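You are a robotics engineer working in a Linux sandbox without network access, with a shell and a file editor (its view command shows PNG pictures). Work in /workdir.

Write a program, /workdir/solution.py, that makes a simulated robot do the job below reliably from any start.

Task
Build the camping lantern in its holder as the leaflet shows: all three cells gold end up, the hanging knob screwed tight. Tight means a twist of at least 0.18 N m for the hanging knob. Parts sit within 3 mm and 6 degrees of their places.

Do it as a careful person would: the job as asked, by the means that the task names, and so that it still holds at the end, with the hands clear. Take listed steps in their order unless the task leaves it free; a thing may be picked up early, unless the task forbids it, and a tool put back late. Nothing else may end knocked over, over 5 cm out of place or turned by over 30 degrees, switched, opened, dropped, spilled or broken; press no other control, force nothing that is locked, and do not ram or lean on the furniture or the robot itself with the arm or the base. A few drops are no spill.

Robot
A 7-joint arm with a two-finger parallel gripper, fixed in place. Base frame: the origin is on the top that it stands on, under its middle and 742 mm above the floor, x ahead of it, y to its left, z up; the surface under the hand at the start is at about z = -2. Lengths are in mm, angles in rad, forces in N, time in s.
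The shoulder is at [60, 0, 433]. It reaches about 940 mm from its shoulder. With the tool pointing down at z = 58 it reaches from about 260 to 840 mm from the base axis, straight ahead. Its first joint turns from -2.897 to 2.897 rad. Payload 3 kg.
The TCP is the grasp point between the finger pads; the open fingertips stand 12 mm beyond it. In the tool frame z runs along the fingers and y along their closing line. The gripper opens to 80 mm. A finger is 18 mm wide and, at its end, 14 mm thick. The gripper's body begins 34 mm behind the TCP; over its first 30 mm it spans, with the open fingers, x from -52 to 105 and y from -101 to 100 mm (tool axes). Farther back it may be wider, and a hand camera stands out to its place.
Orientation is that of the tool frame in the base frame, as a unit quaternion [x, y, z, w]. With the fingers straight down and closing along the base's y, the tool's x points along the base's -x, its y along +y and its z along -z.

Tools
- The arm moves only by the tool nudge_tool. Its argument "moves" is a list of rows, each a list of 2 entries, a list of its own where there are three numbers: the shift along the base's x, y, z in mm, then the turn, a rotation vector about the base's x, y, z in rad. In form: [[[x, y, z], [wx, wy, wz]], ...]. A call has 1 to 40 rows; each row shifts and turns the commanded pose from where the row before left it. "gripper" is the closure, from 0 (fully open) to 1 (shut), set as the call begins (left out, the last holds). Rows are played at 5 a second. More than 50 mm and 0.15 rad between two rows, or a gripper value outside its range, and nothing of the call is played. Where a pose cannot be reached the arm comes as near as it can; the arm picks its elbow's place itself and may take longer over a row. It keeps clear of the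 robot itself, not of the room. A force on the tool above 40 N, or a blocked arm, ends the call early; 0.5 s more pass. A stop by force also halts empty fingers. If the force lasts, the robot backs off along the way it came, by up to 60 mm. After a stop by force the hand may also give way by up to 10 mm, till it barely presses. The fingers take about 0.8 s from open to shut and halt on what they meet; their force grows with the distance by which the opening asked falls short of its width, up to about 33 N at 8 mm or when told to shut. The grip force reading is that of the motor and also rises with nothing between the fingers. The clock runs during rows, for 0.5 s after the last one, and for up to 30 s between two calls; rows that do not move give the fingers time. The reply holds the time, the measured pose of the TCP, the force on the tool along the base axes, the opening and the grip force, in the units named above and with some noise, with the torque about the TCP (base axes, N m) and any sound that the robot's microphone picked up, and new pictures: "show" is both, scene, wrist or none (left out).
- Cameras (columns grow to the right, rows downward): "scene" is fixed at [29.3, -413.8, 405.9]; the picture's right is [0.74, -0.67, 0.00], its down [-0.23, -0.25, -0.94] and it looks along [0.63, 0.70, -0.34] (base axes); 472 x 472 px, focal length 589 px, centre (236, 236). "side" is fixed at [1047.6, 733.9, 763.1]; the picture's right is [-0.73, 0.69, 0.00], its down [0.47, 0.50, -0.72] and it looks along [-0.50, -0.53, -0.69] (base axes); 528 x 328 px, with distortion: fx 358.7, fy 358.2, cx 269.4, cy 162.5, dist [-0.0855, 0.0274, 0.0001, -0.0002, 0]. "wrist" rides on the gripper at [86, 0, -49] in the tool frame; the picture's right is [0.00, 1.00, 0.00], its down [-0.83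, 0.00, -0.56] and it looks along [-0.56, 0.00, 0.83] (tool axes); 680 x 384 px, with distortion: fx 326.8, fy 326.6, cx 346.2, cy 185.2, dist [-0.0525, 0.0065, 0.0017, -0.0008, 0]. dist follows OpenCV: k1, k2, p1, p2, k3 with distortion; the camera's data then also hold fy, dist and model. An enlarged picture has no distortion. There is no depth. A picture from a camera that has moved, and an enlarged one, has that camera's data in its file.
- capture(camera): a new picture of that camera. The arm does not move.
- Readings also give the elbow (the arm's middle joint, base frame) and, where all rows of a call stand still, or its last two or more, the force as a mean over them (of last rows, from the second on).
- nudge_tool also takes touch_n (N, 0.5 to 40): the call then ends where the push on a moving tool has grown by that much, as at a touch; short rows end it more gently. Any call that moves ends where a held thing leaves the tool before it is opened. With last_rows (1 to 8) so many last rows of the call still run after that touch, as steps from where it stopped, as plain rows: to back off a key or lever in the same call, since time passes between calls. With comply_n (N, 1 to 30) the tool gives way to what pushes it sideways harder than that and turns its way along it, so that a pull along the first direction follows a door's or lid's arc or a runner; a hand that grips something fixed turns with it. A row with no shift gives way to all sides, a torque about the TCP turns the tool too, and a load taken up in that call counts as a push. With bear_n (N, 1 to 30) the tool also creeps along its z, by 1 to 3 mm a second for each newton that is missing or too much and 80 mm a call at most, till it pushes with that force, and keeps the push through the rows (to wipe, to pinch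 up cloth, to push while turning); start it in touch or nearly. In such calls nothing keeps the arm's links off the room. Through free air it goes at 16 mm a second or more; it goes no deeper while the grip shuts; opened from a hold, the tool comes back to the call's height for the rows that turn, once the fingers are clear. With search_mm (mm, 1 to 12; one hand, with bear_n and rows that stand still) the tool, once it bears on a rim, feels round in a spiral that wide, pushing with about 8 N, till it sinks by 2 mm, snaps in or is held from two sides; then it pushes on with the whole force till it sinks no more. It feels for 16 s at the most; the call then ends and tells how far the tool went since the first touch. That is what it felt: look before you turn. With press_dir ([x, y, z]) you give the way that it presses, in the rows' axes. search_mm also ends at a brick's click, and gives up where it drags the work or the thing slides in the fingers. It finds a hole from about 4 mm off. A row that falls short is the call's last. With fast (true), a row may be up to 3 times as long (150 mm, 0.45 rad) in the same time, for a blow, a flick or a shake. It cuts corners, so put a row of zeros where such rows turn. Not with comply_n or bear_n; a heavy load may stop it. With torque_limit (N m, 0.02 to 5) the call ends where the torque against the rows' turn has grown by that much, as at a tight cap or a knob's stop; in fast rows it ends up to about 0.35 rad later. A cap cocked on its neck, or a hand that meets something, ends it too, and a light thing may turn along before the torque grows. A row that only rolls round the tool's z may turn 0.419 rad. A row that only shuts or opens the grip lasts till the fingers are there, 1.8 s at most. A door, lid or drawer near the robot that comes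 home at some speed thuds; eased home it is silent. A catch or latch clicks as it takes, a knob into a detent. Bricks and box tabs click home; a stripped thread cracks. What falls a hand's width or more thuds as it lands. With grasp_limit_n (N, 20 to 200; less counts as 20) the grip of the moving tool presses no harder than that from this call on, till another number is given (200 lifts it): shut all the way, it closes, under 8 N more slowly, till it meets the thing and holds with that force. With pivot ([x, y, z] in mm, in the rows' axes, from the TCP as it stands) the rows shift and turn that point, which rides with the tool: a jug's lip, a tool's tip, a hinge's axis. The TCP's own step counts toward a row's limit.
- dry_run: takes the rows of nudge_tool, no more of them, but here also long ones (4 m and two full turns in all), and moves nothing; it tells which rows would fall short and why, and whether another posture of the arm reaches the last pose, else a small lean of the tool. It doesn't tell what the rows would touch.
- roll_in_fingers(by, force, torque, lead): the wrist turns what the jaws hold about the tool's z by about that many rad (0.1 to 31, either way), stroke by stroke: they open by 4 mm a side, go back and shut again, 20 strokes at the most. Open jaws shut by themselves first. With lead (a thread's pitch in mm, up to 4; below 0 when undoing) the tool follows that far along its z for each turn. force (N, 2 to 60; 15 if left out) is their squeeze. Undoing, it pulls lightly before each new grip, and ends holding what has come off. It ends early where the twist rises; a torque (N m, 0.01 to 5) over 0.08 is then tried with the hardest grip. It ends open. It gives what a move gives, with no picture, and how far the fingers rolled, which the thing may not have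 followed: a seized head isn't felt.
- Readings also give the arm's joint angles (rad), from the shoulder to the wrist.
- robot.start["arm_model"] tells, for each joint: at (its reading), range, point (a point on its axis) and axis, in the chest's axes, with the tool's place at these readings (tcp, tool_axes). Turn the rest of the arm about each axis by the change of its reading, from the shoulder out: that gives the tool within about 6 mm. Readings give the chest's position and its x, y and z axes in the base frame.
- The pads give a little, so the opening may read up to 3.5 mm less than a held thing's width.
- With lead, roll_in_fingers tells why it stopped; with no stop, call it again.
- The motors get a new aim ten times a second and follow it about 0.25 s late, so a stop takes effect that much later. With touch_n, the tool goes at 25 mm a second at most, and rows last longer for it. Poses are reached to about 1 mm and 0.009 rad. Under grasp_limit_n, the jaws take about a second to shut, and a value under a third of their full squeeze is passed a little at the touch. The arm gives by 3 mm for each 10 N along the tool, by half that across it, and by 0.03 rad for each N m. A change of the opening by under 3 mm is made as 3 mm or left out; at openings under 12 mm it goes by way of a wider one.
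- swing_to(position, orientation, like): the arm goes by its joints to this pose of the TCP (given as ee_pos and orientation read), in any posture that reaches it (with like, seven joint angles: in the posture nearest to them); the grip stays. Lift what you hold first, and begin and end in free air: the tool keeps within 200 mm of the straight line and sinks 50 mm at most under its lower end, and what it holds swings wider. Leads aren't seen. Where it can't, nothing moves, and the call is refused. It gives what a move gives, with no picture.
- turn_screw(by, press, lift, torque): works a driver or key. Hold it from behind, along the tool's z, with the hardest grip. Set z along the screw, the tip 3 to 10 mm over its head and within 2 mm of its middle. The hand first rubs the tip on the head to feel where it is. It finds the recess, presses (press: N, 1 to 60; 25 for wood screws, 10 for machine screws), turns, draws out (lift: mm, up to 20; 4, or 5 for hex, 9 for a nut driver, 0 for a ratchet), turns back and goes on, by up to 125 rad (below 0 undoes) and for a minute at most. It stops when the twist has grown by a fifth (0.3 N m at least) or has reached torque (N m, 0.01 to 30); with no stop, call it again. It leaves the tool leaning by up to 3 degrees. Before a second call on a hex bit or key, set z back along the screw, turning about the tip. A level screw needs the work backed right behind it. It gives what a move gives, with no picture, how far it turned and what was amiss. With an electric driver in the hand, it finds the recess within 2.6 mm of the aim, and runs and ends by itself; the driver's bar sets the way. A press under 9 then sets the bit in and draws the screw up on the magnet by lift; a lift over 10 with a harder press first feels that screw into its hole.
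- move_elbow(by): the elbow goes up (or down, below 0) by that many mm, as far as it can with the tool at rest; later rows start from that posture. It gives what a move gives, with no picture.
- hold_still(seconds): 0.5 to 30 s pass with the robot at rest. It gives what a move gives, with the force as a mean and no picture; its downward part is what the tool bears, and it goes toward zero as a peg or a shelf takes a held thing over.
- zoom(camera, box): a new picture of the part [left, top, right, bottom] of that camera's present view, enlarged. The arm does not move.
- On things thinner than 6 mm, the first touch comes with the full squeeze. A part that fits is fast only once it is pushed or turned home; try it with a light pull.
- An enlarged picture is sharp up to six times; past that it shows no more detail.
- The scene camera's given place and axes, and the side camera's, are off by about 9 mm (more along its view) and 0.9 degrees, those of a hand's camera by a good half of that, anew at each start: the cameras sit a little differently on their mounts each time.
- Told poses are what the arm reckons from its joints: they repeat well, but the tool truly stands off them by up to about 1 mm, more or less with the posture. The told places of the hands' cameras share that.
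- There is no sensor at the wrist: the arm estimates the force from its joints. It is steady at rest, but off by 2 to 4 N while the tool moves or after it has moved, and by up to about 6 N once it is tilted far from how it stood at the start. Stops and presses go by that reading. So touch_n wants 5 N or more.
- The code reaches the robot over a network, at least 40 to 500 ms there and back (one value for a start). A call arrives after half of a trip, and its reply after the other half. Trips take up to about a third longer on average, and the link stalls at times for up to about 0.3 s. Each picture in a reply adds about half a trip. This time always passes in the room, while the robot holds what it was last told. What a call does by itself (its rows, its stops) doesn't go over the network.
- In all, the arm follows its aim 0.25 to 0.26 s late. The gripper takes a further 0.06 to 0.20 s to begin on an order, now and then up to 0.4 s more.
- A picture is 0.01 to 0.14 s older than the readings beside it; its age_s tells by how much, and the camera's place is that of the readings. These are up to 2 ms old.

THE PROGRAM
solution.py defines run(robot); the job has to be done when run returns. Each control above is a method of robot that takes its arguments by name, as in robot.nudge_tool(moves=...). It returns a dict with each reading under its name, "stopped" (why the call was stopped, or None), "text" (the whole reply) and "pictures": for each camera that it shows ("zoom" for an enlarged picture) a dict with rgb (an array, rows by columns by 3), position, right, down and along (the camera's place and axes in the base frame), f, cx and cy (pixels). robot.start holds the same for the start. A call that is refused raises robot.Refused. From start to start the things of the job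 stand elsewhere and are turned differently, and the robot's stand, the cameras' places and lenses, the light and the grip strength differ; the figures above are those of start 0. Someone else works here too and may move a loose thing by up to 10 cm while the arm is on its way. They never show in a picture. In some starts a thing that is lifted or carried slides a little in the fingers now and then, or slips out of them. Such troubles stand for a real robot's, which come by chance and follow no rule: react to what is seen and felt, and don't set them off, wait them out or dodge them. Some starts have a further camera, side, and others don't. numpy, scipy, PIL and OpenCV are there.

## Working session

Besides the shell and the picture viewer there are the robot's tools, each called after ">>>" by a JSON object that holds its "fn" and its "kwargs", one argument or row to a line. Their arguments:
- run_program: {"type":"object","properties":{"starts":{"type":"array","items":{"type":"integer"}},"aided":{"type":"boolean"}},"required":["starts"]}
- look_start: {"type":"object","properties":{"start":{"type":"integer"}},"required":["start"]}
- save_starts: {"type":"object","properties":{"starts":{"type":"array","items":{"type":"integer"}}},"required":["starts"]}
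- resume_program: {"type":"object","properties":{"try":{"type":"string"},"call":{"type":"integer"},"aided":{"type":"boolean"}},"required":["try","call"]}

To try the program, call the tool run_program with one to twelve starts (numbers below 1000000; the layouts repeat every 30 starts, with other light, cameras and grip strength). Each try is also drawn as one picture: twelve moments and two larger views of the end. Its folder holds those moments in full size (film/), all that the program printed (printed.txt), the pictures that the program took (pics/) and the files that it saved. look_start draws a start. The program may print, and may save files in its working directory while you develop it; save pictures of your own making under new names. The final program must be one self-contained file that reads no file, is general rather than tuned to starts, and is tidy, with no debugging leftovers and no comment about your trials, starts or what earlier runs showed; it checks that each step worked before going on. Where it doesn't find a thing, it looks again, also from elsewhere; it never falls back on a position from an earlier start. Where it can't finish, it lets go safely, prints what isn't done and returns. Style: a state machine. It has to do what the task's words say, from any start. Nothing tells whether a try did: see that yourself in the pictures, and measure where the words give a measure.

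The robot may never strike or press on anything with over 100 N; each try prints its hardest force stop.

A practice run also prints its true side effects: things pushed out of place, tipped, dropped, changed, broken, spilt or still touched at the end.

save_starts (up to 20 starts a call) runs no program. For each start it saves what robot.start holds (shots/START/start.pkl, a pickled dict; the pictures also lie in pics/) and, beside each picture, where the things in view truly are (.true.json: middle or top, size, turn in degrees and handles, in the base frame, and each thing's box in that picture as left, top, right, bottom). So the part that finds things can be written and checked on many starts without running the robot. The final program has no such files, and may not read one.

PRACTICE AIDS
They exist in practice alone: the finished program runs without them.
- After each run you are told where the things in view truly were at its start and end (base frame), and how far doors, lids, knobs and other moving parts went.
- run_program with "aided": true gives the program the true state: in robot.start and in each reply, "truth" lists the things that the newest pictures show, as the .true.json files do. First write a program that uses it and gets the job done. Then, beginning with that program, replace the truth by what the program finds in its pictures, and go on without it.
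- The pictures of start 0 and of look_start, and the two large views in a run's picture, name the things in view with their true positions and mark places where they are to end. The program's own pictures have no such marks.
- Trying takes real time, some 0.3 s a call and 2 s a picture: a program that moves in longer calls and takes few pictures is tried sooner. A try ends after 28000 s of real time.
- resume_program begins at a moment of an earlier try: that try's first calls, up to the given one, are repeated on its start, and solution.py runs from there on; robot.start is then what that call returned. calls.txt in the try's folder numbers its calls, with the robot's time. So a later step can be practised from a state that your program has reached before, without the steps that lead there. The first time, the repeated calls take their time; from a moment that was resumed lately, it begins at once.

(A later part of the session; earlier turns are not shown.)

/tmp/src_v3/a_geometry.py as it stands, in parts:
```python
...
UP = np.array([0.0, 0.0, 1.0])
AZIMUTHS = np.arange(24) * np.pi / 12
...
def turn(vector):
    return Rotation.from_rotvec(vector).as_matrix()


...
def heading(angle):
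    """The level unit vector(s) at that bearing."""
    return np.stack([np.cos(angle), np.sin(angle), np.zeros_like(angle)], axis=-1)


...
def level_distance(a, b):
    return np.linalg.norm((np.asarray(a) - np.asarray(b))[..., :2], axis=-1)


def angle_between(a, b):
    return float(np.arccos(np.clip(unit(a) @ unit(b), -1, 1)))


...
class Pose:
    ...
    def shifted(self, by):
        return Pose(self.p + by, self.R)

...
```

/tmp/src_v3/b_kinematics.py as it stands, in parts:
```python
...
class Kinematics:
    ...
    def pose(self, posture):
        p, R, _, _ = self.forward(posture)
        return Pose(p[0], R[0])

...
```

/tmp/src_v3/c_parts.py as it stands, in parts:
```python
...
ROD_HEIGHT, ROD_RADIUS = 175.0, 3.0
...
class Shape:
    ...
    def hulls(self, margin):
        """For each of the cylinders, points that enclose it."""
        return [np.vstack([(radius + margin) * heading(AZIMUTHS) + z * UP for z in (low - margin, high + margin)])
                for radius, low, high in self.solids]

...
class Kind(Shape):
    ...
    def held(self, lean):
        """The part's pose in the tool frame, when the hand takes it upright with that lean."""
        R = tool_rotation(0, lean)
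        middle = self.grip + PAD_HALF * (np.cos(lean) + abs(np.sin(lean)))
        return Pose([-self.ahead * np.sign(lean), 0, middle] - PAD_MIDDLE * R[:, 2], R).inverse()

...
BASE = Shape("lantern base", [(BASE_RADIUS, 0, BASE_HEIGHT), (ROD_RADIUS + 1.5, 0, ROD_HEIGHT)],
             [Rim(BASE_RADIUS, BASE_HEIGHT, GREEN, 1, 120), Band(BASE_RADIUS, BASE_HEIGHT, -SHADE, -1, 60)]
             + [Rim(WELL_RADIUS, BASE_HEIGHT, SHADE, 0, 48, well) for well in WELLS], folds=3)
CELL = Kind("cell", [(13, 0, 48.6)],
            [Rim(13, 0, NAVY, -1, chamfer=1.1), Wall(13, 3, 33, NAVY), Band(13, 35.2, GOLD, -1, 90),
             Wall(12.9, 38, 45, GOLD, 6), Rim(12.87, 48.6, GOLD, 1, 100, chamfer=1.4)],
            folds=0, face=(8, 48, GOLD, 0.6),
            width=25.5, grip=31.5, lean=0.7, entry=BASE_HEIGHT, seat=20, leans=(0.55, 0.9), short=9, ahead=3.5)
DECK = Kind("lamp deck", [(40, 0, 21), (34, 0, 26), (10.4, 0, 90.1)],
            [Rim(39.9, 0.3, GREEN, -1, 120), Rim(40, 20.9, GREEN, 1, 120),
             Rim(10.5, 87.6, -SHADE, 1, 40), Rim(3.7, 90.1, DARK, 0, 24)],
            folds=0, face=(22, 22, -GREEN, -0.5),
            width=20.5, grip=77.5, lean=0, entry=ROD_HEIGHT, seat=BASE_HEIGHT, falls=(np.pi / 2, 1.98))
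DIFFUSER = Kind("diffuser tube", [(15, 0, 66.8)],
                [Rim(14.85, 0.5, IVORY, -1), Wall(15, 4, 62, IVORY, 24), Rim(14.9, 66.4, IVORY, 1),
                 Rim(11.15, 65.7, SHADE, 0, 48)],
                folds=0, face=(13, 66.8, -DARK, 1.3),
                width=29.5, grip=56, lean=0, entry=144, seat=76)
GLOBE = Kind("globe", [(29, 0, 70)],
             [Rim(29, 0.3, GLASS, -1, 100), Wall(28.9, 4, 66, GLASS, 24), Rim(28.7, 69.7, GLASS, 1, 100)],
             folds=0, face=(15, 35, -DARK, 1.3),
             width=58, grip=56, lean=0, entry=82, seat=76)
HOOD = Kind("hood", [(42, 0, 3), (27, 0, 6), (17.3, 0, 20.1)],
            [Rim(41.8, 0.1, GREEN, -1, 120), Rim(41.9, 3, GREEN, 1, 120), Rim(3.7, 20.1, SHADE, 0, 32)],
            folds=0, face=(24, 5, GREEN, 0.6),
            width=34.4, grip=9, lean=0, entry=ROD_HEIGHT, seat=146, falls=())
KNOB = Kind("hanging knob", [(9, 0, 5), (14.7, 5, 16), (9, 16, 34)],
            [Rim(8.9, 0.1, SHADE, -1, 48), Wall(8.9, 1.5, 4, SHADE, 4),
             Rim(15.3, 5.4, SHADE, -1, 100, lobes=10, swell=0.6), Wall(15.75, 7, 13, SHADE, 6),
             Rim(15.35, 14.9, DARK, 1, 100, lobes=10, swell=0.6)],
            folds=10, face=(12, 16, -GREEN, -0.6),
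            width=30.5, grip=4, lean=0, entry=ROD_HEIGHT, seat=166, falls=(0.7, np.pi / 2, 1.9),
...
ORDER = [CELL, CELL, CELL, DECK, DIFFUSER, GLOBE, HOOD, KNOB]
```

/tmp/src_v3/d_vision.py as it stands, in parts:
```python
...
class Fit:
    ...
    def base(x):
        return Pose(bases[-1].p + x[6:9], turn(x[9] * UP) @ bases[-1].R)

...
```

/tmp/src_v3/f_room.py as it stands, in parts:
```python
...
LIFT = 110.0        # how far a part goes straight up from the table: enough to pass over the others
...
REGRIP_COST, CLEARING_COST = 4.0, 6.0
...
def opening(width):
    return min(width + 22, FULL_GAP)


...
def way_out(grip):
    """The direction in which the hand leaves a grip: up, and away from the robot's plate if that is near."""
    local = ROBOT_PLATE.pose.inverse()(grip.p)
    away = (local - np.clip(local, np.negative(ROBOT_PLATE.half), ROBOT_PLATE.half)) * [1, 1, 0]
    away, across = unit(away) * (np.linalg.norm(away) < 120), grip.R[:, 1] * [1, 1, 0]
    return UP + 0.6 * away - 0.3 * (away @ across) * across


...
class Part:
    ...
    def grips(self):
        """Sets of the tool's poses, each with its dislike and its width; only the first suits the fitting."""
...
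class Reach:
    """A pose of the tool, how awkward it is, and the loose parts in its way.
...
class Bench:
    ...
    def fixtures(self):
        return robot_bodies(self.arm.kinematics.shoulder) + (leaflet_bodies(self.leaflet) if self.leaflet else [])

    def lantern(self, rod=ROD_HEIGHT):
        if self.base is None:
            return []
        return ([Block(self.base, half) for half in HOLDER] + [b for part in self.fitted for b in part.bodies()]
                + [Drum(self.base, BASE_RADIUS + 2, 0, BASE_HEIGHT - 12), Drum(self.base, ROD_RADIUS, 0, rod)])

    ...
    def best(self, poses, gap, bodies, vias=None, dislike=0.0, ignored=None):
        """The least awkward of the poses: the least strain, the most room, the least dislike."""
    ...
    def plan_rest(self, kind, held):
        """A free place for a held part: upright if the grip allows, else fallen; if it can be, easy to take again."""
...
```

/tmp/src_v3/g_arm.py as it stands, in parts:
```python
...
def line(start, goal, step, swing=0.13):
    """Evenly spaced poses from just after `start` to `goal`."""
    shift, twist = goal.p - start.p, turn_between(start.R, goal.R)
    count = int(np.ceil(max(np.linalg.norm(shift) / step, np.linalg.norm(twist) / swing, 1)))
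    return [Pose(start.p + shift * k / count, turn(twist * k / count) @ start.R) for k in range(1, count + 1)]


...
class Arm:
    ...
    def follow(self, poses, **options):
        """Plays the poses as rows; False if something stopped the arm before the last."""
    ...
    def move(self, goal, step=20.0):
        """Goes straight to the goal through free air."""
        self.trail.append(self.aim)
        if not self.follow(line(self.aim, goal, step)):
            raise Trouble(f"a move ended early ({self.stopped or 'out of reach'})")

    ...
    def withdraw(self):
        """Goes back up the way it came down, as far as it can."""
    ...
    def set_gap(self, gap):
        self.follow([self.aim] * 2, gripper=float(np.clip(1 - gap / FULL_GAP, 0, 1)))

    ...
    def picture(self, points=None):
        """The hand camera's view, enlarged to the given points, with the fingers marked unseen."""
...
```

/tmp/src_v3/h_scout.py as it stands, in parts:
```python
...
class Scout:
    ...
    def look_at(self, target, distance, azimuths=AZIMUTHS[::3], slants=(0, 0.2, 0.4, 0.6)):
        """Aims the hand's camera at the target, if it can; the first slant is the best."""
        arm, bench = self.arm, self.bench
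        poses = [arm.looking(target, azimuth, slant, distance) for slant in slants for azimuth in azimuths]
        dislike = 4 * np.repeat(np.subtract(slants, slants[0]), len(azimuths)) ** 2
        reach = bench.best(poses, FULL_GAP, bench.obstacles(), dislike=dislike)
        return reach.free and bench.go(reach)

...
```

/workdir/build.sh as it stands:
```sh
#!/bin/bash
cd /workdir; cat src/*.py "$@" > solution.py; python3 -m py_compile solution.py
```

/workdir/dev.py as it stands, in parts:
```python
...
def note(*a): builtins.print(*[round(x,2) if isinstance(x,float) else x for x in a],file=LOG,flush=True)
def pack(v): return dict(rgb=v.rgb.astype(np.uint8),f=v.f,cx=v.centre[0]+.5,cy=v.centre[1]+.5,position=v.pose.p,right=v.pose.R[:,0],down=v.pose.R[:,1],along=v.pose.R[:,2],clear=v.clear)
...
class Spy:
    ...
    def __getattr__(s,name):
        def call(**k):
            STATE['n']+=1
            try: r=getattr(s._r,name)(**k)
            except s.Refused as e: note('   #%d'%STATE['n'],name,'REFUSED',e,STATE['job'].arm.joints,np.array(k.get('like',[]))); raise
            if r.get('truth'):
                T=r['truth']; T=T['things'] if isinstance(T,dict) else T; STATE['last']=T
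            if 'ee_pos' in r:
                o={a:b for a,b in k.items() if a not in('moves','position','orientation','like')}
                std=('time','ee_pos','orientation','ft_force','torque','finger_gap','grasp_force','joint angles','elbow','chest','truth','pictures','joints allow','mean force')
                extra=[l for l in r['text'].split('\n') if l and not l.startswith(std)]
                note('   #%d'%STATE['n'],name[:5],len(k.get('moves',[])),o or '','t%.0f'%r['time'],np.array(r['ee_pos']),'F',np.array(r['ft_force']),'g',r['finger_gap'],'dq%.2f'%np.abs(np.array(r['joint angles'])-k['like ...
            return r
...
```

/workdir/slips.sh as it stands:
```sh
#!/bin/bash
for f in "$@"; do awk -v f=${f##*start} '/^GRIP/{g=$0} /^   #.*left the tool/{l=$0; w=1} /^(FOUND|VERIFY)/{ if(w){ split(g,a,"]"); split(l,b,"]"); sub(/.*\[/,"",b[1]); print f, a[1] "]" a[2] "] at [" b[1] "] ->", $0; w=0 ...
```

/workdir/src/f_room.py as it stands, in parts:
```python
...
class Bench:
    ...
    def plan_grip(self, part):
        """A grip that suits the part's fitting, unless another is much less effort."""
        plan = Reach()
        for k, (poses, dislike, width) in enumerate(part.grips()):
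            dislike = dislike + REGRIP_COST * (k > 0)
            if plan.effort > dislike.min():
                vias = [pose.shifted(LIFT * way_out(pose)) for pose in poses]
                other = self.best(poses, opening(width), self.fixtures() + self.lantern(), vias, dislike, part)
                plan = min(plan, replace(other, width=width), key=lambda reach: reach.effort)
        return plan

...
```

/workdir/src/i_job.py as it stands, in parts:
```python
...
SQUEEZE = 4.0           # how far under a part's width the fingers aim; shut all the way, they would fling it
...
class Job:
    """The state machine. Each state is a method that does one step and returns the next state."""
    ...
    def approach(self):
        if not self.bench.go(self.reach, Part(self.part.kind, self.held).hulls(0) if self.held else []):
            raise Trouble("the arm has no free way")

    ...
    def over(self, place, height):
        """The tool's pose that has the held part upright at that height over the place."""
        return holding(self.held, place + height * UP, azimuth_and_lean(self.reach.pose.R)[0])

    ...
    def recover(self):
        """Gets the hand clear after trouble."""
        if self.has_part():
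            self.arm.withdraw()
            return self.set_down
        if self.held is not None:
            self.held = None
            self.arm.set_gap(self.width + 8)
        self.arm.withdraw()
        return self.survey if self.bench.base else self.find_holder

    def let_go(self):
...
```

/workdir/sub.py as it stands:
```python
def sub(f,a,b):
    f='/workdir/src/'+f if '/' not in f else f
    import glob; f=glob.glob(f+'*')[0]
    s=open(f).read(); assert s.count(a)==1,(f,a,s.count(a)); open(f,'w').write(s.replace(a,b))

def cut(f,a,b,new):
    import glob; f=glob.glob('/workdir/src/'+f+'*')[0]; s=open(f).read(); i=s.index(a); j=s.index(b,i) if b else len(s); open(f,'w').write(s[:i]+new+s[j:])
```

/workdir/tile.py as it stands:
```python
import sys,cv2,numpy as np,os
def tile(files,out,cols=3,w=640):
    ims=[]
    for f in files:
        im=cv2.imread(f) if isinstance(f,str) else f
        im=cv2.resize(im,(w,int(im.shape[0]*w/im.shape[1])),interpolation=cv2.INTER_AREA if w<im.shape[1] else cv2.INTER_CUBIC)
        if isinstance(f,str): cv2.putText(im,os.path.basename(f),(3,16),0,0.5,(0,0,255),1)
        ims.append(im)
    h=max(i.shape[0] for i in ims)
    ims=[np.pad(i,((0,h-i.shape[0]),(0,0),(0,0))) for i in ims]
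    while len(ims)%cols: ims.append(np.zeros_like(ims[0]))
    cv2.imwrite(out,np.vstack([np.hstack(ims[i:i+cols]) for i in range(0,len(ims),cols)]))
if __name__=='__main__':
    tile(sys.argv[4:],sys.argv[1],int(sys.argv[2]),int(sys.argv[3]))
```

View /tmp/o.jpg

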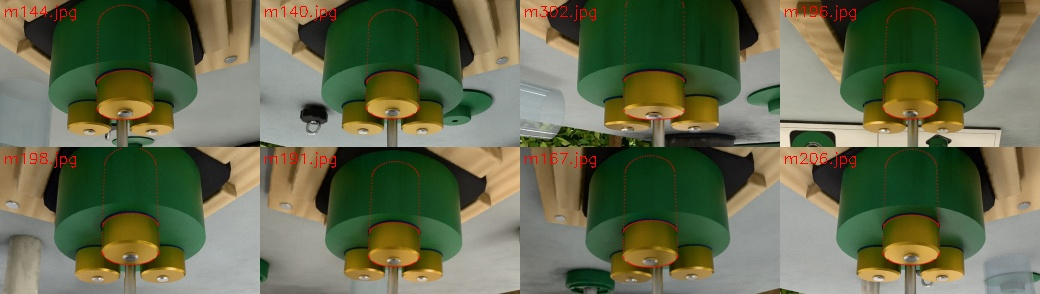

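```bash
cd /workdir; cat > e1.py <<'E'
from sub import *
sub('i_','''        if self.held is not None:
            self.held = None
            self.arm.set_gap(self.width + 8)
        self.arm.withdraw()
        return self.survey if self.bench.base else self.find_holder
''','''        lost, self.held = self.held is not None, None
        if lost:
            self.arm.set_gap(self.width + 8)
        self.arm.withdraw()
        if lost and self.part.kind is self.due and level_distance(self.arm.pose.p, self.seat) < 80:
            return self.verify
        return self.survey if self.bench.base else self.find_holder
''')
sub('f_','''        plan = Reach()
        for k, (poses, dislike, width) in enumerate(part.grips()):
            dislike = dislike + REGRIP_COST * (k > 0)
            if plan.effort > dislike.min():
                vias = [pose.shifted(LIFT * way_out(pose)) for pose in poses]
                other = self.best(poses, opening(width), self.fixtures() + self.lantern(), vias, dislike, part)
''','''        plan, lift, bodies = Reach(), LIFT, self.lantern()
        if level_distance(part.pose.p, self.base.p) < part.kind.radius:     # it is on the rod
            lift, bodies = self.table + ROD_HEIGHT + 25 - part.pose.p[2], self.lantern(rod=ROD_HEIGHT - 8)
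        for k, (poses, dislike, width) in enumerate(part.grips()):
            dislike = dislike + REGRIP_COST * (k > 0)
            if plan.effort > dislike.min():
                vias = [pose.shifted(lift * way_out(pose)) for pose in poses]
                other = self.best(poses, opening(width), bodies + self.fixtures(), vias, dislike, part)
''')
E
python3 e1.py
cat > dev_drop2.py <<'E'


# ---- dev: recovery tests. 'over': let each part go over the lantern; 'topple': tip deck, hood, knob over again and again
_insert=Job.insert; _carry=Job.carry; _init=Job.__init__; _attempt=Job.attempt; DROPPED=set(); COUNT={}
def init(job,robot):
    _init(job,robot); seed=int(abs(robot.start['ee_pos'][0])*10+abs(robot.start['ee_pos'][1])*10); job.rng=np.random.default_rng(seed+SALT); job.mode=MODES[seed%len(MODES)]
    builtins.print('mode',job.mode)
    if job.mode=='topple': ORDER[:]=[DECK,KNOB,HOOD,CELL,CELL,CELL,DIFFUSER,GLOBE]
def keep(job,what,views): SHOWN.append(dict(name=what,n=STATE['n'],kind=job.part.kind.name,seat=job.seat,views=[pack(v) for v in views],truth=STATE.get('last')))
def tell(job,p):
    T=[t for t in STATE.get('last') or [] if job.part.kind.name in t['name']]
    note('DROPPED',job.part.kind.name,STATE['n'],[np.round(t['centre']-p-job.part.kind.height/2*UP).tolist() for t in T])
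def insert(job):
    k=len(job.bench.fitted); arm=job.arm; r=job.rng; kind=job.part.kind
    if job.mode!='over' or k in DROPPED or (kind is CELL and k!=2): return _insert(job)
    DROPPED.add(k); a=arm.aim; b=job.over(job.seat,kind.entry-kind.seat+14)
    arm.move(Pose(a.p+(b.p-a.p)*r.choice([0,r.uniform(),1]),a.R),10)
    arm.set_gap(job.width+12); arm.withdraw(); arm.set_gap(job.width-SQUEEZE)
    job.recover()
    job.scout.look_at(job.seat+kind.height*UP,260,slants=(.6,.5,.4)); keep(job,'over',[arm.picture(),arm.picture(np.vstack(Part(BASE,job.bench.base).hulls(35)))]); tell(job,job.seat)
    return job.verify
def following(job):
    ORDER.append(ORDER.pop(0)); job.troubles=job.steps=0
def carry(job):
    kind=job.part.kind; arm=job.arm; r=job.rng
    if job.mode!='topple': return _carry(job)
    if angle_between(job.held.axis,-UP)>.25: return job.set_down
    COUNT[kind]=COUNT.get(kind,0)+1; job.troubles=job.steps=0
    if COUNT[kind]>3: following(job); return job.set_down
    job.reach=job.bench.plan_rest(kind,job.held); job.approach(); a=arm.aim
    b=a.shifted(-r.uniform(0,30)*UP)@Pose(np.zeros(3),turn([0,r.uniform(.2,.8),0]))
    arm.follow(line(a,b,20)); arm.set_gap(job.width+20); arm.follow(line(arm.aim,a,20)); job.held=None; arm.set_gap(80)
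    p=np.array([*a.p[:2],job.bench.table])
    if job.scout.look_at(p,490): keep(job,'drop',[arm.picture(p+130*heading(AZIMUTHS)),arm.picture()][::-1]); tell(job,p)
    return job.survey
def attempt(job,state):
    nxt=_attempt(job,state)
    if job.mode=='topple':
        if job.troubles>5: following(job)
        if ORDER[0] is CELL and not job.held: return None
    return nxt
Job.insert=insert; Job.carry=carry; Job.__init__=init; Job.attempt=attempt
def print(*a): note('PRINT',*a)
E
echo "MODES=['over','topple']; SALT=0" > dev_x.py; ./build.sh dev.py dev_drop2.py dev_x.py
```

```text
(no output)
```

>>> {"fn": "run_program", "kwargs": {
  "starts": [5,7,13,19,26,29,1,4,8,18,23,27],
  "aided": true
}}

```text
start 5: the program ran to its end; ended at 261 s after 157 calls; force stops 0; side effects: none; picture: runs/025_start5/film.png
truly, at the start (base frame, mm): large cell middle [610.0, -145.0, 19.0], turned -52.0 degrees; large cell middle [521.0, -361.0, 19.0], turned 85.0 degrees; large cell middle [640.0, -310.0, 19.0], turned -125.0 degrees; lamp deck middle [713.0, -430.0, 40.0], turned -102.0 degrees; diffuser tube middle [619.0, 24.0, 28.0], turned -147.0 degrees; lantern globe middle [421.0, 109.0, 29.0], turned 1.0 degrees; lantern hood middle [439.0, -306.0, 4.0], turned 136.0 degrees; hanging knob middle [419.0, -18.0, 11.0], turned 86.0 degrees; lantern base middle [526.0, -209.0, 88.0], turned 137.0 degrees
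truly, at the end (base frame, mm): large cell middle [504.0, -204.0, 39.0], turned 137.0 degrees; large cell middle [540.0, -194.0, 39.0], turned 133.0 degrees; large cell middle [582.0, -523.0, 7.0], turned -107.0 degrees; lamp deck middle [713.0, -430.0, 40.0], turned -102.0 degrees; diffuser tube middle [619.0, 24.0, 28.0], turned -147.0 degrees; lantern globe middle [421.0, 109.0, 29.0], turned 1.0 degrees; lantern hood middle [439.0, -306.0, 4.0], turned 136.0 degrees; hanging knob middle [419.0, -18.0, 11.0], turned 86.0 degrees; lantern leaflet middle [376.0, -478.0, 127.0], turned 134.0 degrees; lantern base middle [525.0, -209.0, 88.0], turned 137.0 degrees
mode over

start 7: the program ran to its end; ended at 678 s after 320 calls; force stops 0; side effects: none; picture: runs/025_start7/film.png
truly, at the start (base frame, mm): large cell middle [291.0, 423.0, 21.0], turned 90.0 degrees; large cell middle [-11.0, 305.0, 21.0], turned -92.0 degrees; large cell middle [69.0, 435.0, 21.0], turned 107.0 degrees; lamp deck middle [-108.0, 414.0, 41.0], turned -82.0 degrees; diffuser tube middle [376.0, 629.0, 29.0], turned -158.0 degrees; lantern globe middle [281.0, 619.0, 31.0], turned -162.0 degrees; lantern hood middle [163.0, 667.0, 6.0], turned -170.0 degrees; hanging knob middle [376.0, 539.0, 13.0], turned -164.0 degrees; lantern base middle [198.0, 515.0, 89.0], turned 41.0 degrees
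truly, at the end (base frame, mm): large cell middle [178.0, 510.0, 41.0], turned 77.0 degrees; large cell middle [212.0, 500.0, 41.0], turned 167.0 degrees; large cell middle [204.0, 535.0, 41.0], turned 65.0 degrees; lamp deck middle [199.0, 515.0, 95.0], turned -161.0 degrees; diffuser tube middle [199.0, 515.0, 105.0], turned -130.0 degrees; lantern globe middle [198.0, 514.0, 106.0], turned -163.0 degrees; lantern hood middle [198.0, 515.0, 151.0], turned -168.0 degrees; hanging knob middle [198.0, 515.0, 178.0], turned -152.0 degrees; lantern base middle [198.0, 515.0, 89.0], turned 42.0 degrees
mode over

start 13: the program ran to its end; ended at 713 s after 355 calls; force stops 0; side effects: none; picture: runs/025_start13/film.png
truly, at the start (base frame, mm): large cell middle [428.0, 369.0, 17.0], turned 94.0 degrees; large cell middle [310.0, 209.0, 17.0], turned -87.0 degrees; large cell middle [299.0, 273.0, 17.0], turned -29.0 degrees; lamp deck middle [339.0, 102.0, 37.0], turned 165.0 degrees; diffuser tube middle [740.0, 156.0, 25.0], turned 146.0 degrees; lantern globe middle [580.0, 373.0, 27.0], turned 80.0 degrees; lantern hood middle [747.0, 256.0, 2.0], turned -111.0 degrees; hanging knob middle [595.0, 151.0, 9.0], turned -86.0 degrees; lantern base middle [470.0, 252.0, 85.0], turned 7.0 degrees; lantern leaflet middle [511.0, 563.0, 124.0], turned 9.0 degrees
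truly, at the end (base frame, mm): large cell middle [473.0, 231.0, 37.0], turned -28.0 degrees; large cell middle [486.0, 264.0, 37.0], turned -172.0 degrees; large cell middle [450.0, 259.0, 37.0], turned 86.0 degrees; lamp deck middle [469.0, 252.0, 91.0], turned -39.0 degrees; diffuser tube middle [470.0, 252.0, 101.0], turned -173.0 degrees; lantern globe middle [470.0, 252.0, 103.0], turned 82.0 degrees; lantern hood middle [470.0, 252.0, 148.0], turned -94.0 degrees; hanging knob middle [470.0, 252.0, 175.0], turned -135.0 degrees; lantern base middle [470.0, 252.0, 85.0], turned 8.0 degrees; lantern leaflet middle [511.0, 563.0, 124.0], turned 9.0 degrees
mode over

start 19: the program ran to its end; ended at 896 s after 471 calls; force stops 0; side effects: none; picture: runs/025_start19/film.png
truly, at the start (base frame, mm): large cell middle [379.0, 188.0, 25.0], turned -34.0 degrees; large cell middle [275.0, 285.0, 25.0], turned 168.0 degrees; large cell middle [246.0, 384.0, 25.0], turned 36.0 degrees; lamp deck middle [318.0, 70.0, 45.0], turned -51.0 degrees; diffuser tube middle [695.0, 356.0, 33.0], turned -19.0 degrees; lantern globe middle [476.0, 466.0, 35.0], turned -24.0 degrees; lantern hood middle [622.0, 148.0, 10.0], turned -134.0 degrees; hanging knob middle [465.0, 150.0, 17.0], turned -172.0 degrees; lantern base middle [441.0, 283.0, 93.0], turned 2.0 degrees; lantern leaflet middle [450.0, 621.0, 132.0], turned 0.0 degrees
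truly, at the end (base frame, mm): large cell middle [458.0, 295.0, 45.0], turned -5.0 degrees; large cell middle [441.0, 262.0, 45.0], turned 20.0 degrees; large cell middle [422.0, 294.0, 45.0], turned 130.0 degrees; lamp deck middle [440.0, 284.0, 99.0], turned 113.0 degrees; diffuser tube middle [441.0, 284.0, 109.0], turned -12.0 degrees; lantern globe middle [440.0, 284.0, 111.0], turned -38.0 degrees; lantern hood middle [441.0, 283.0, 156.0], turned -119.0 degrees; hanging knob middle [448.0, 271.0, 185.0], turned -159.0 degrees
mode over

start 26: the program ran to its end; ended at 592 s after 301 calls; force stops 0; side effects: none; picture: runs/025_start26/film.png
truly, at the start (base frame, mm): large cell middle [496.0, 61.0, 21.0], turned -57.0 degrees; large cell middle [413.0, 342.0, 21.0], turned 126.0 degrees; large cell middle [476.0, 319.0, 21.0], turned 1.0 degrees; lamp deck middle [187.0, 138.0, 41.0], turned -133.0 degrees; diffuser tube middle [685.0, 267.0, 29.0], turned 125.0 degrees; lantern globe middle [684.0, 346.0, 31.0], turned -143.0 degrees; lantern hood middle [663.0, 79.0, 6.0], turned 78.0 degrees; hanging knob middle [799.0, 129.0, 13.0], turned 73.0 degrees; lantern base middle [546.0, 222.0, 89.0], turned 6.0 degrees
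truly, at the end (base frame, mm): large cell middle [526.0, 231.0, 41.0], turned 137.0 degrees; large cell middle [547.0, 201.0, 41.0], turned -143.0 degrees; large cell middle [564.0, 234.0, 41.0], turned -35.0 degrees; lamp deck middle [546.0, 221.0, 95.0], turned 60.0 degrees; diffuser tube middle [547.0, 222.0, 105.0], turned 137.0 degrees; lantern globe middle [546.0, 222.0, 107.0], turned -145.0 degrees; lantern hood middle [546.0, 222.0, 152.0], turned 92.0 degrees; hanging knob middle [546.0, 222.0, 179.0], turned 51.0 degrees; lantern base middle [546.0, 222.0, 89.0], turned 5.0 degrees; lantern leaflet middle [622.0, 556.0, 128.0], turned 4.0 degrees
mode over

start 29: the program ran to its end; ended at 785 s after 406 calls; force stops 0; side effects: none; picture: runs/025_start29/film.png
truly, at the start (base frame, mm): large cell middle [186.0, 745.0, 18.0], turned 87.0 degrees; large cell middle [78.0, 377.0, 18.0], turned -75.0 degrees; large cell middle [49.0, 557.0, 18.0], turned -77.0 degrees; lamp deck middle [-19.0, 313.0, 39.0], turned 124.0 degrees; diffuser tube middle [231.0, 430.0, 27.0], turned 7.0 degrees; lantern globe middle [58.0, 693.0, 28.0], turned 25.0 degrees; lantern hood middle [313.0, 665.0, 3.0], turned -131.0 degrees; hanging knob middle [411.0, 674.0, 10.0], turned -153.0 degrees; lantern base middle [156.0, 542.0, 87.0], turned 95.0 degrees
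truly, at the end (base frame, mm): large cell middle [147.0, 523.0, 38.0], turned 21.0 degrees; large cell middle [177.0, 544.0, 38.0], turned 23.0 degrees; large cell middle [144.0, 560.0, 38.0], turned -34.0 degrees; lamp deck middle [155.0, 543.0, 93.0], turned 155.0 degrees; diffuser tube middle [156.0, 543.0, 103.0], turned 21.0 degrees; lantern globe middle [155.0, 542.0, 104.0], turned 25.0 degrees; lantern hood middle [155.0, 541.0, 149.0], turned -102.0 degrees; hanging knob middle [155.0, 542.0, 176.0], turned -174.0 degrees; lantern base middle [155.0, 542.0, 87.0], turned 95.0 degrees
mode over

start 1: the simulator could not run this start; take another

start 4: the simulator could not run this start; take another

start 8: the simulator could not run this start; take another

start 18: the program ran to its end; ended at 346 s after 230 calls; force stops 0; side effects: none; picture: runs/025_start18/film.png
truly, at the start (base frame, mm): large cell middle [258.0, 658.0, 25.0], turned 111.0 degrees; large cell middle [367.0, 626.0, 25.0], turned -35.0 degrees; large cell middle [368.0, 478.0, 25.0], turned -128.0 degrees; lamp deck middle [435.0, 674.0, 45.0], turned -144.0 degrees; diffuser tube middle [169.0, 597.0, 33.0], turned -11.0 degrees; lantern globe middle [16.0, 588.0, 35.0], turned 24.0 degrees; lantern hood middle [51.0, 322.0, 10.0], turned -25.0 degrees; hanging knob middle [42.0, 471.0, 17.0], turned -149.0 degrees; lantern base middle [222.0, 513.0, 93.0], turned -139.0 degrees
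truly, at the end (base frame, mm): large cell middle [258.0, 658.0, 25.0], turned 111.0 degrees; large cell middle [367.0, 626.0, 25.0], turned -35.0 degrees; large cell middle [368.0, 478.0, 25.0], turned -128.0 degrees; lamp deck middle [409.0, 407.0, 26.0], turned 96.0 degrees; diffuser tube middle [169.0, 597.0, 33.0], turned -11.0 degrees; lantern globe middle [16.0, 588.0, 35.0], turned 24.0 degrees; lantern hood middle [48.0, 413.0, 10.0], turned -41.0 degrees; hanging knob middle [-112.0, 215.0, 12.0], turned 145.0 degrees; lantern base middle [222.0, 513.0, 93.0], turned -139.0 degrees
mode topple

start 23: the program ran to its end; ended at 1230 s after 531 calls; force stops 0; side effects: hl deck on the floor; picture: runs/025_start23/film.png
truly, at the start (base frame, mm): large cell middle [299.0, 546.0, 20.0], turned -85.0 degrees; large cell middle [464.0, 376.0, 20.0], turned -49.0 degrees; large cell middle [381.0, 490.0, 20.0], turned -126.0 degrees; lamp deck middle [458.0, 708.0, 40.0], turned 136.0 degrees; diffuser tube middle [249.0, 506.0, 29.0], turned 100.0 degrees; lantern globe middle [60.0, 422.0, 30.0], turned -1.0 degrees; lantern hood middle [231.0, 293.0, 5.0], turned 42.0 degrees; hanging knob middle [143.0, 372.0, 12.0], turned -126.0 degrees; lantern leaflet middle [521.0, 204.0, 128.0], turned -132.0 degrees; lantern base middle [306.0, 407.0, 89.0], turned -141.0 degrees
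truly, at the end (base frame, mm): large cell middle [299.0, 546.0, 20.0], turned -85.0 degrees; large cell middle [464.0, 376.0, 20.0], turned -49.0 degrees; large cell middle [381.0, 490.0, 20.0], turned -126.0 degrees; lamp deck middle [-54.0, 1185.0, -700.0], turned 122.0 degrees; diffuser tube middle [249.0, 506.0, 29.0], turned 100.0 degrees; lantern globe middle [164.0, 549.0, 30.0], turned 0.0 degrees; lantern hood middle [113.0, 355.0, 5.0], turned 88.0 degrees; hanging knob middle [176.0, 221.0, 10.0], turned -27.0 degrees; lantern base middle [306.0, 407.0, 89.0], turned -141.0 degrees; lantern leaflet middle [521.0, 204.0, 128.0], turned -132.0 degrees
mode topple

start 27: the program ran to its end; ended at 1430 s after 771 calls; force stops 1, the hardest at 40 N; side effects: none; picture: runs/025_start27/film.png
truly, at the start (base frame, mm): large cell middle [677.0, 130.0, 22.0], turned -166.0 degrees; large cell middle [828.0, 141.0, 22.0], turned 122.0 degrees; large cell middle [734.0, 183.0, 22.0], turned -166.0 degrees; lamp deck middle [676.0, 301.0, 42.0], turned -12.0 degrees; diffuser tube middle [533.0, 413.0, 30.0], turned 77.0 degrees; lantern globe middle [428.0, 75.0, 32.0], turned 108.0 degrees; lantern hood middle [269.0, 67.0, 7.0], turned -158.0 degrees; hanging knob middle [362.0, 176.0, 14.0], turned -113.0 degrees; lantern leaflet middle [613.0, -152.0, 129.0], turned 180.0 degrees; lantern base middle [571.0, 191.0, 90.0], turned -178.0 degrees
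truly, at the end (base frame, mm): large cell middle [677.0, 130.0, 22.0], turned -166.0 degrees; large cell middle [828.0, 141.0, 22.0], turned 122.0 degrees; large cell middle [734.0, 183.0, 22.0], turned -166.0 degrees; lamp deck middle [419.0, 335.0, 23.0], turned 163.0 degrees; diffuser tube middle [531.0, 361.0, 12.0], turned 0.0 degrees; lantern globe middle [428.0, 75.0, 32.0], turned 108.0 degrees; lantern hood middle [269.0, 67.0, 7.0], turned -158.0 degrees; hanging knob middle [362.0, 176.0, 14.0], turned -113.0 degrees; lantern base middle [571.0, 191.0, 90.0], turned -178.0 degrees
mode topple
```

```bash
cd /workdir; ls -d runs/025*; for s in 5 7 13 19 26 29; do echo == $s; grep -E 'DROPPED|VERIFY|PRINT' runs/025_start$s/log.txt | sed -n '3,$p' | sed 's/VERIFY/V/; s/DROPPED/D/; s/PRINT //; s/\.0\b//g' | cut -c1-100 | uniq | paste -sd'|' ; done
```

```text
runs/025_start1
runs/025_start13
runs/025_start18
runs/025_start19
runs/025_start23
runs/025_start26
runs/025_start27
runs/025_start29
runs/025_start4
runs/025_start5
runs/025_start7
runs/025_start8
== 5
D cell 127 [[-28, 25, 1], [8, 35, 1], [50, -294, -31]]|V cell None|verify: the cell is not in its place|inspect: the hand cannot get at the cell|Not done: cell, lamp deck, diffuser tube, globe, hood, hanging knob
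== 7
V cell 0.03|D cell 153 [[-34, 12, 2], [-0, 1, 2], [-7, 37, 2]]|V cell -0.79|D lamp deck 180 [[1, 1, 1]]|V lamp deck -0.65|D diffuser tube 203 [[2, 0, 0]]|V diffuser tube 0.14|D globe 228 [[1, 1, 1]]|V globe 0.55|D hood 255 [[-0, 1, 1]]|V hood -0.4|D hanging knob 280 [[-52, -214, -165]]|V hanging knob None|verify: the hanging knob is not in its place|V hanging knob 5.69|V hanging knob -0.42|The lantern is built.
== 13
D cell 149 [[34, -122, -31], [13, 33, 1], [-23, 29, 1]]|V cell None|verify: the cell is not in its place|V cell -0.39|D lamp deck 235 [[-1, -1, 1]]|V lamp deck 0.24|D diffuser tube 257 [[-0, -2, 0]]|V diffuser tube 0.52|grip: the globe is no longer where it was|D globe 295 [[-0, -0, 1]]|V globe -0.14|D hood 318 [[-0, -1, 1]]|V hood 0.03|D hanging knob 344 [[-0, -1, 7]]|V hanging knob 5.11|V hanging knob -0.16|The lantern is built.
== 19
D cell 126 [[45, 130, -31], [-18, -32, 1], [-37, -1, 1]]|V cell None|verify: the cell is not in its place|V cell -1.32|D lamp deck 235 [[-0, -0, 0]]|V lamp deck -0.18|D diffuser tube 257 [[-0, 1, -0]]|V diffuser tube -0.14|D globe 283 [[-1, 1, 0]]|V globe -0.2|D hood 309 [[-0, -0, 0]]|V hood -0.37|D hanging knob 334 [[7, -12, 2]]|V hanging knob None|verify: the hanging knob is not in its place|survey: no hanging knob is to be seen|Not done: hanging knob
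== 26
D cell 130 [[-22, 30, 1], [11, -106, -31], [15, 33, 1]]|V cell None|verify: the cell is not in its place|V cell -0.73|D lamp deck 193 [[1, -1, 0]]|V lamp deck 0.07|D diffuser tube 217 [[2, -1, 0]]|V diffuser tube 0.23|D globe 241 [[0, -0, 0]]|V globe -0.81|D hood 266 [[0, -0, 0]]|V hood -0.05|D hanging knob 289 [[0, -0, 6]]|V hanging knob 5.06|V hanging knob -0.93|The lantern is built.
== 29
grip: the way up ended early (stopped in row 5: the held thing left the tool; the commanded pose is |V cell -0.36|D cell 209 [[-30, -19, 2], [147, 12, -30], [-33, 17, 2]]|V cell None|verify: the cell is not in its place|V cell -1.01|D lamp deck 267 [[322, -46, -52]]|V lamp deck None|verify: the lamp deck is not in its place|V lamp deck 0.16|D diffuser tube 322 [[-1, 0, 2]]|V diffuser tube 0.04|D globe 347 [[-1, 0, 1]]|V globe -1.12|D hood 372 [[1, 0, 1]]|V hood 0.04|D hanging knob 395 [[-0, 0, 7]]|V hanging knob 5.63|V hanging knob -0.23|The lantern is built.
```

```bash
cd /workdir; for s in 18 23 27; do echo == $s; grep -E 'DROPPED|PRINT|FOUND|GRIP' runs/025_start$s/log.txt | sed -n '9,$p' | sed 's/DROPPED/D/; s/PRINT //; s/\.0\b//g; s/FOUND \(.*\) \[.*\]/F \1/; s/GRIP \([a-z ]*\) \[[^]]*\] \(\[[^]]*\]\).*/G \1 \2/; s/lamp //; s/hanging //' | cut -c1-70 | uniq | paste -sd'|' | cut -c1-1900; done
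```

```text
== 18
G deck [-2.62  0.  ]|D deck 64 [[143, 59, -18]]|F deck 1.98|inspect: the hand cannot get at the deck|G knob [1.31 0.  ]|D knob 103 [[-141, -246, -4]]|F knob 0|inspect: the hand cannot get at the knob|G hood [-1.83  0.  ]|D hood 157 [[3, 5, 1]]|F hood 0|G hood [1.05 0.  ]|D hood 182 [[-4, -6, 1]]|F hood 0|G hood [1.05 0.  ]|D hood 207 [[-4, -6, 1]]|F hood 0|G hood [1.05 0.  ]|Not done: cell, cell, cell, diffuser tube, globe, deck, knob, hood
== 23
G deck [-2.09 -0.2 ]|D deck 68 [[-187, 678, -740]]|survey: no deck is to be seen|G knob [2.62 0.  ]|D knob 166 [[101, 132, -2]]|F knob 1.9|G knob [0.06 0.5 ]|G knob [ 2.4  -0.72]|grip: the knob is no longer where it was|F knob 0|G knob [2.09 0.  ]|D knob 295 [[97, 166, -3]]|F knob 1.9|F deck 1.57|G knob [-1.71  0.25]|set_down: a swing ended early (the held thing left the tool; the comma|F knob 0|G globe [0.26 0.  ]|G knob [0.79 0.  ]|D knob 406 [[70, -186, -2]]|F knob 0.7|inspect: the hand cannot get at the knob|G hood [-2.62  0.  ]|D hood 454 [[-1, -3, -0]]|F hood 0|G hood [0.79 0.  ]|D hood 480 [[-4, -4, -0]]|F hood 0|G hood [0.79 0.  ]|D hood 506 [[-25, -25, -0]]|F hood 0|G hood [-1.83  0.  ]|Not done: cell, cell, cell, diffuser tube, globe, deck, knob, hood
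== 27
G deck [-0.  0.]|D deck 71 [[-204, -33, -19]]|F deck 1.98|G deck [ 0.23 -0.35]|grip: the way down is not free (stopped in row 17: the force on the to|F deck 1.98|G deck [-2.89  0.35]|grip: the way down is not free (stopped in row 18: the force on the to|F deck 1.98|G deck [ 0.25 -0.35]|grip: the way down is not free (stopped in row 17: the force on the to|F deck 1.98|G deck [0.23 0.  ]|grip: the way down is not free (stopped in row 19: the force on the to|F deck 1.98|G deck [-2.91  0.35]|grip: the way down is not free (stopped in row 17: the force on the to|F deck 1.98|G deck [-2.89  0.  ]|set_down: the deck did not come to rest on the table|F deck 1.98|G diffuser tube [-0.  0.]|D diffuser tube 390 [[39, -10, -19]]|F diffuser tube 1.57|G diffuser tube [2.87 0.5 ]|G diffuser tube [1.05 0.  ]|D diffuser tube 435 [[-77, -57, -19]]|F diffuser tube 1.57|G diffuser tube [-2.15  0.5 ]|grip: the way up ended early (stopped in row 7: the held thing left th|F diffuser tube 1.57|G diffuser tube [ 1.17 -0.7 ]|G diffuser tube [1.05 0.  ]|grip: the way up ended early (stopped in row 6: the held thing left th|F diffuser tube 1.57|G diffuser tube [2.34 0.5 ]|grip: the diffuser tube is no longer where it was|F diffuser tube 1.57|G diffuser tube [-3.06  0.  ]|F diffuser tube 1.57|Not done: diffuser tube, globe, deck, knob, hood, cell, cell, cell
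```

```bash
cd /workdir; for s in 1 4 8; do ls -la --time-style=full-iso runs/025_start$s | head -8; done; for s in 5 7 13 19 26 29 18 23 27; do stat -c '%y %n' runs/025_start$s/film.png | cut -c12-19,36-; done; stat -c '%y' solution.py
```

```text
total 47804
drwxr-xr-x   4 agent agent  36864 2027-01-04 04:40:49.571393888 +0000 .
drwxr-xr-x 106 agent agent   4096 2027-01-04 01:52:41.846968405 +0000 ..
drwxr-xr-x   2 agent agent 143360 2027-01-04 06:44:37.734689734 +0000 .link
-rw-r--r--   1 agent agent 440935 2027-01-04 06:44:37.723707195 +0000 log.txt
-rw-r--r--   1 agent agent  65821 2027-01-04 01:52:33.434968050 +0000 m004.jpg
-rw-r--r--   1 agent agent  47234 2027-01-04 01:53:02.012517858 +0000 m036.jpg
-rw-r--r--   1 agent agent  46801 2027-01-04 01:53:04.187990754 +0000 m037.jpg
total 50948
drwxr-xr-x   4 agent agent  36864 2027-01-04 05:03:45.583451926 +0000 .
drwxr-xr-x 106 agent agent   4096 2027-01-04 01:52:41.846968405 +0000 ..
drwxr-xr-x   2 agent agent 180224 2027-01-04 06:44:33.207707005 +0000 .link
-rw-r--r--   1 agent agent 463922 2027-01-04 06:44:33.203707005 +0000 log.txt
-rw-r--r--   1 agent agent  54663 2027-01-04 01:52:46.426968598 +0000 m003.jpg
-rw-r--r--   1 agent agent  50455 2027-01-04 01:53:21.722970087 +0000 m035.jpg
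-rw-r--r--   1 agent agent  38433 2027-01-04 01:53:24.167894094 +0000 m036.jpg
total 71384
drwxr-xr-x   4 agent agent  36864 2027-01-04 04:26:41.951358137 +0000 .
drwxr-xr-x 106 agent agent   4096 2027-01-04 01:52:41.846968405 +0000 ..
drwxr-xr-x   2 agent agent 208896 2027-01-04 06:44:32.747706985 +0000 .link
-rw-r--r--   1 agent agent 519668 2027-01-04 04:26:42.235358149 +0000 log.txt
-rw-r--r--   1 agent agent  70654 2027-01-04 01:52:48.251340595 +0000 m003.jpg
-rw-r--r--   1 agent agent  65813 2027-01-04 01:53:23.259600575 +0000 m035.jpg
-rw-r--r--   1 agent agent  58132 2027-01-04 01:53:25.410970242 +0000 m036.jpg
00:00:00 runs/025_start5/film.png
00:00:00 runs/025_start7/film.png
00:00:00 runs/025_start13/film.png
00:00:00 runs/025_start19/film.png
00:00:00 runs/025_start26/film.png
00:00:00 runs/025_start29/film.png
00:00:00 runs/025_start18/film.png
00:00:00 runs/025_start23/film.png
00:00:00 runs/025_start27/film.png
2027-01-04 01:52:05.282966863 +0000
```

```bash
cd /workdir; for s in 1 4 8; do echo == $s; grep -E '^STATE' runs/025_start$s/log.txt | tail -12 | cut -c7- | paste -sd' '; grep -E '^GRIP' runs/025_start$s/log.txt | awk '{print $2}' | uniq -c | awk '{printf "%s%s ",$1,substr($2,1,2)}' | cut -c1-300; echo; grep '#' runs/025_start$s/log.txt | tail -1 | cut -c1-150; done; ps aux --sort=-%cpu | head -4 | cut -c1-150; rm -rf runs/025_start{1,4,8}/.link; df -h /workdir | tail -1
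```

```text
== 1
recover set_down recover set_down recover set_down recover set_down recover set_down recover set_down
3la 

   #3067 nudge 8  t6983 [588.5 361.  155.8] F [ 3.  -2.7 -1. ] g 19.8  
== 4
recover set_down recover set_down recover set_down recover set_down recover set_down recover set_down
3la 

   #3507 nudge 8  t8080 [708.8  74.8 155.2] F [-2.4 -3.3 -2.1] g 19.7  
== 8
set_down recover set_down set_down recover set_down recover set_down recover set_down recover set_down
3la 

   #3778 nudge 7  t8312 [100.2 462.4 164.9] F [-0.1  0.5 -3.4] g 19.3  
USER       PID %CPU %MEM    VSZ   RSS TTY      STAT START   TIME COMMAND
root        51 21.2  0.0      0     0 ?        S    Jan03 104:20 [kswapd0]
agent     7231  4.1  0.0   5916  3128 ?        S    06:46   0:00 bash /dev/fd/3
/dev/vda        252G  9.0G   73G  12% /
```

```bash
cd /workdir; sed -i "s/^            STATE\['n'\]+=1/            STATE['n']+=1\n            if STATE['n']>800: raise RuntimeError('dev cap')/" dev.py
awk '/^GRIP/{g++} g>=2' runs/025_start1/log.txt | grep -E 'GRIP|see|TROUBLE|SETDOWN|touch$|FIT' | head -16 | sed 's/  */ /g' | cut -c1-150; awk '/^GRIP/{g++} g==2' runs/025_start27/log.txt | grep -E 'GRIP|see|touch$' | head -3 | sed 's/  */ /g' | cut -c1-150
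```

```text
GRIP lamp deck [704.22 296.26 41.07] [-0.82 0. ] 8.5 [ 0.54 0.86 -0. 1.59 0. 0.69 1.36]
 see 84 lamp deck [704.52 295.5 39.41] d(fwd,left,up) [ 0.76 -0.29 -1.65] tilt [-52.56 -0.43] m0.80 w0.46 s0.94
 #86 nudge 19 {'touch_n': 8} t124 [653.7 350.9 27.9] F [-1.2 -0.4 1.4] g 41.9 stopped in row 18: touch
TROUBLE the way down is not free (stopped in row 18: the force on the tool changed by as much as was asked; the commanded pose now lies on the row's l
 see 92 lamp deck [701.35 296.81 35.62] d(fwd,left,up) [-1.87 -1.08 -0.05] tilt [-26.91 50.58] m0.40 w0.00 s1.00
 see 95 lamp deck [703.87 296.25 39.82] d(fwd,left,up) [ 2.09 0.4 -1.24] tilt [-23.36 47.09] m0.84 w0.59 s1.00
GRIP lamp deck [704.3 296.57 41.07] [2.31 0. ] 8.64 [ 0.53 0.87 0. 1.59 -0. 0.69 -1.77]
 see 104 lamp deck [705.04 295.48 39.77] d(fwd,left,up) [-1.31 0.19 -1.29] tilt [52.56 0.49] m1.00 w1.00 s0.63
 see 109 lamp deck [704.48 296.37 150.66] d(fwd,left,up) [-0.3 -0.45 0.02] tilt [52.62 -0.07] m0.40 w0.00 s0.03
 see 110 lamp deck [704.38 296.47 151.26] d(fwd,left,up) [-0.3 -0.44 0.02] tilt [52.62 -0.08] m0.40 w0.00 s0.03
SETDOWN lamp deck [588.88 361.23 45.25] 0.89
 see 112 lamp deck [569.05 284.46 150.83] d(fwd,left,up) [-0.23 -0.44 -0.08] tilt [57.3 -0.11] m0.40 w0.00 s0.03
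TROUBLE the lamp deck did not come to rest on the table
 see 116 lamp deck [567.74 284.31 150.62] d(fwd,left,up) [-0.54 -0.19 -0.19] tilt [57.3 -0.11] m0.40 w0.00 s0.03
SETDOWN lamp deck [588.88 361.23 45.25] 0.86
 see 118 lamp deck [567.84 284.3 150.42] d(fwd,left,up) [-0.54 -0.2 -0.19] tilt [57.3 -0.11] m0.40 w0.00 s0.03
GRIP lamp deck [263.87 307.67 42.52] [ 0.23 -0.35] 9.02 [0.9 0.32 0.13 2.61 0.44 0.5 0.38]
 see 82 lamp deck [265.37 308.22 40.64] d(fwd,left,up) [ 1.58 0.19 -1.88] tilt [-52.57 -0.05] m0.83 w0.54 s0.80
 #84 nudge 22 {'touch_n': 8} t125 [204.5 300.5 45.5] F [-0.1 0. 3.1] g 42.0 stopped in row 17: touch
```

```bash
cd /workdir; python3 tile.py /tmp/o.jpg 3 420 runs/025_start1/m084.jpg runs/025_start1/m095.jpg runs/025_start1/m109.jpg runs/025_start27/m082.jpg runs/025_start1/m104.jpg runs/025_start1/m116.jpg
```

```text
(no output)
```

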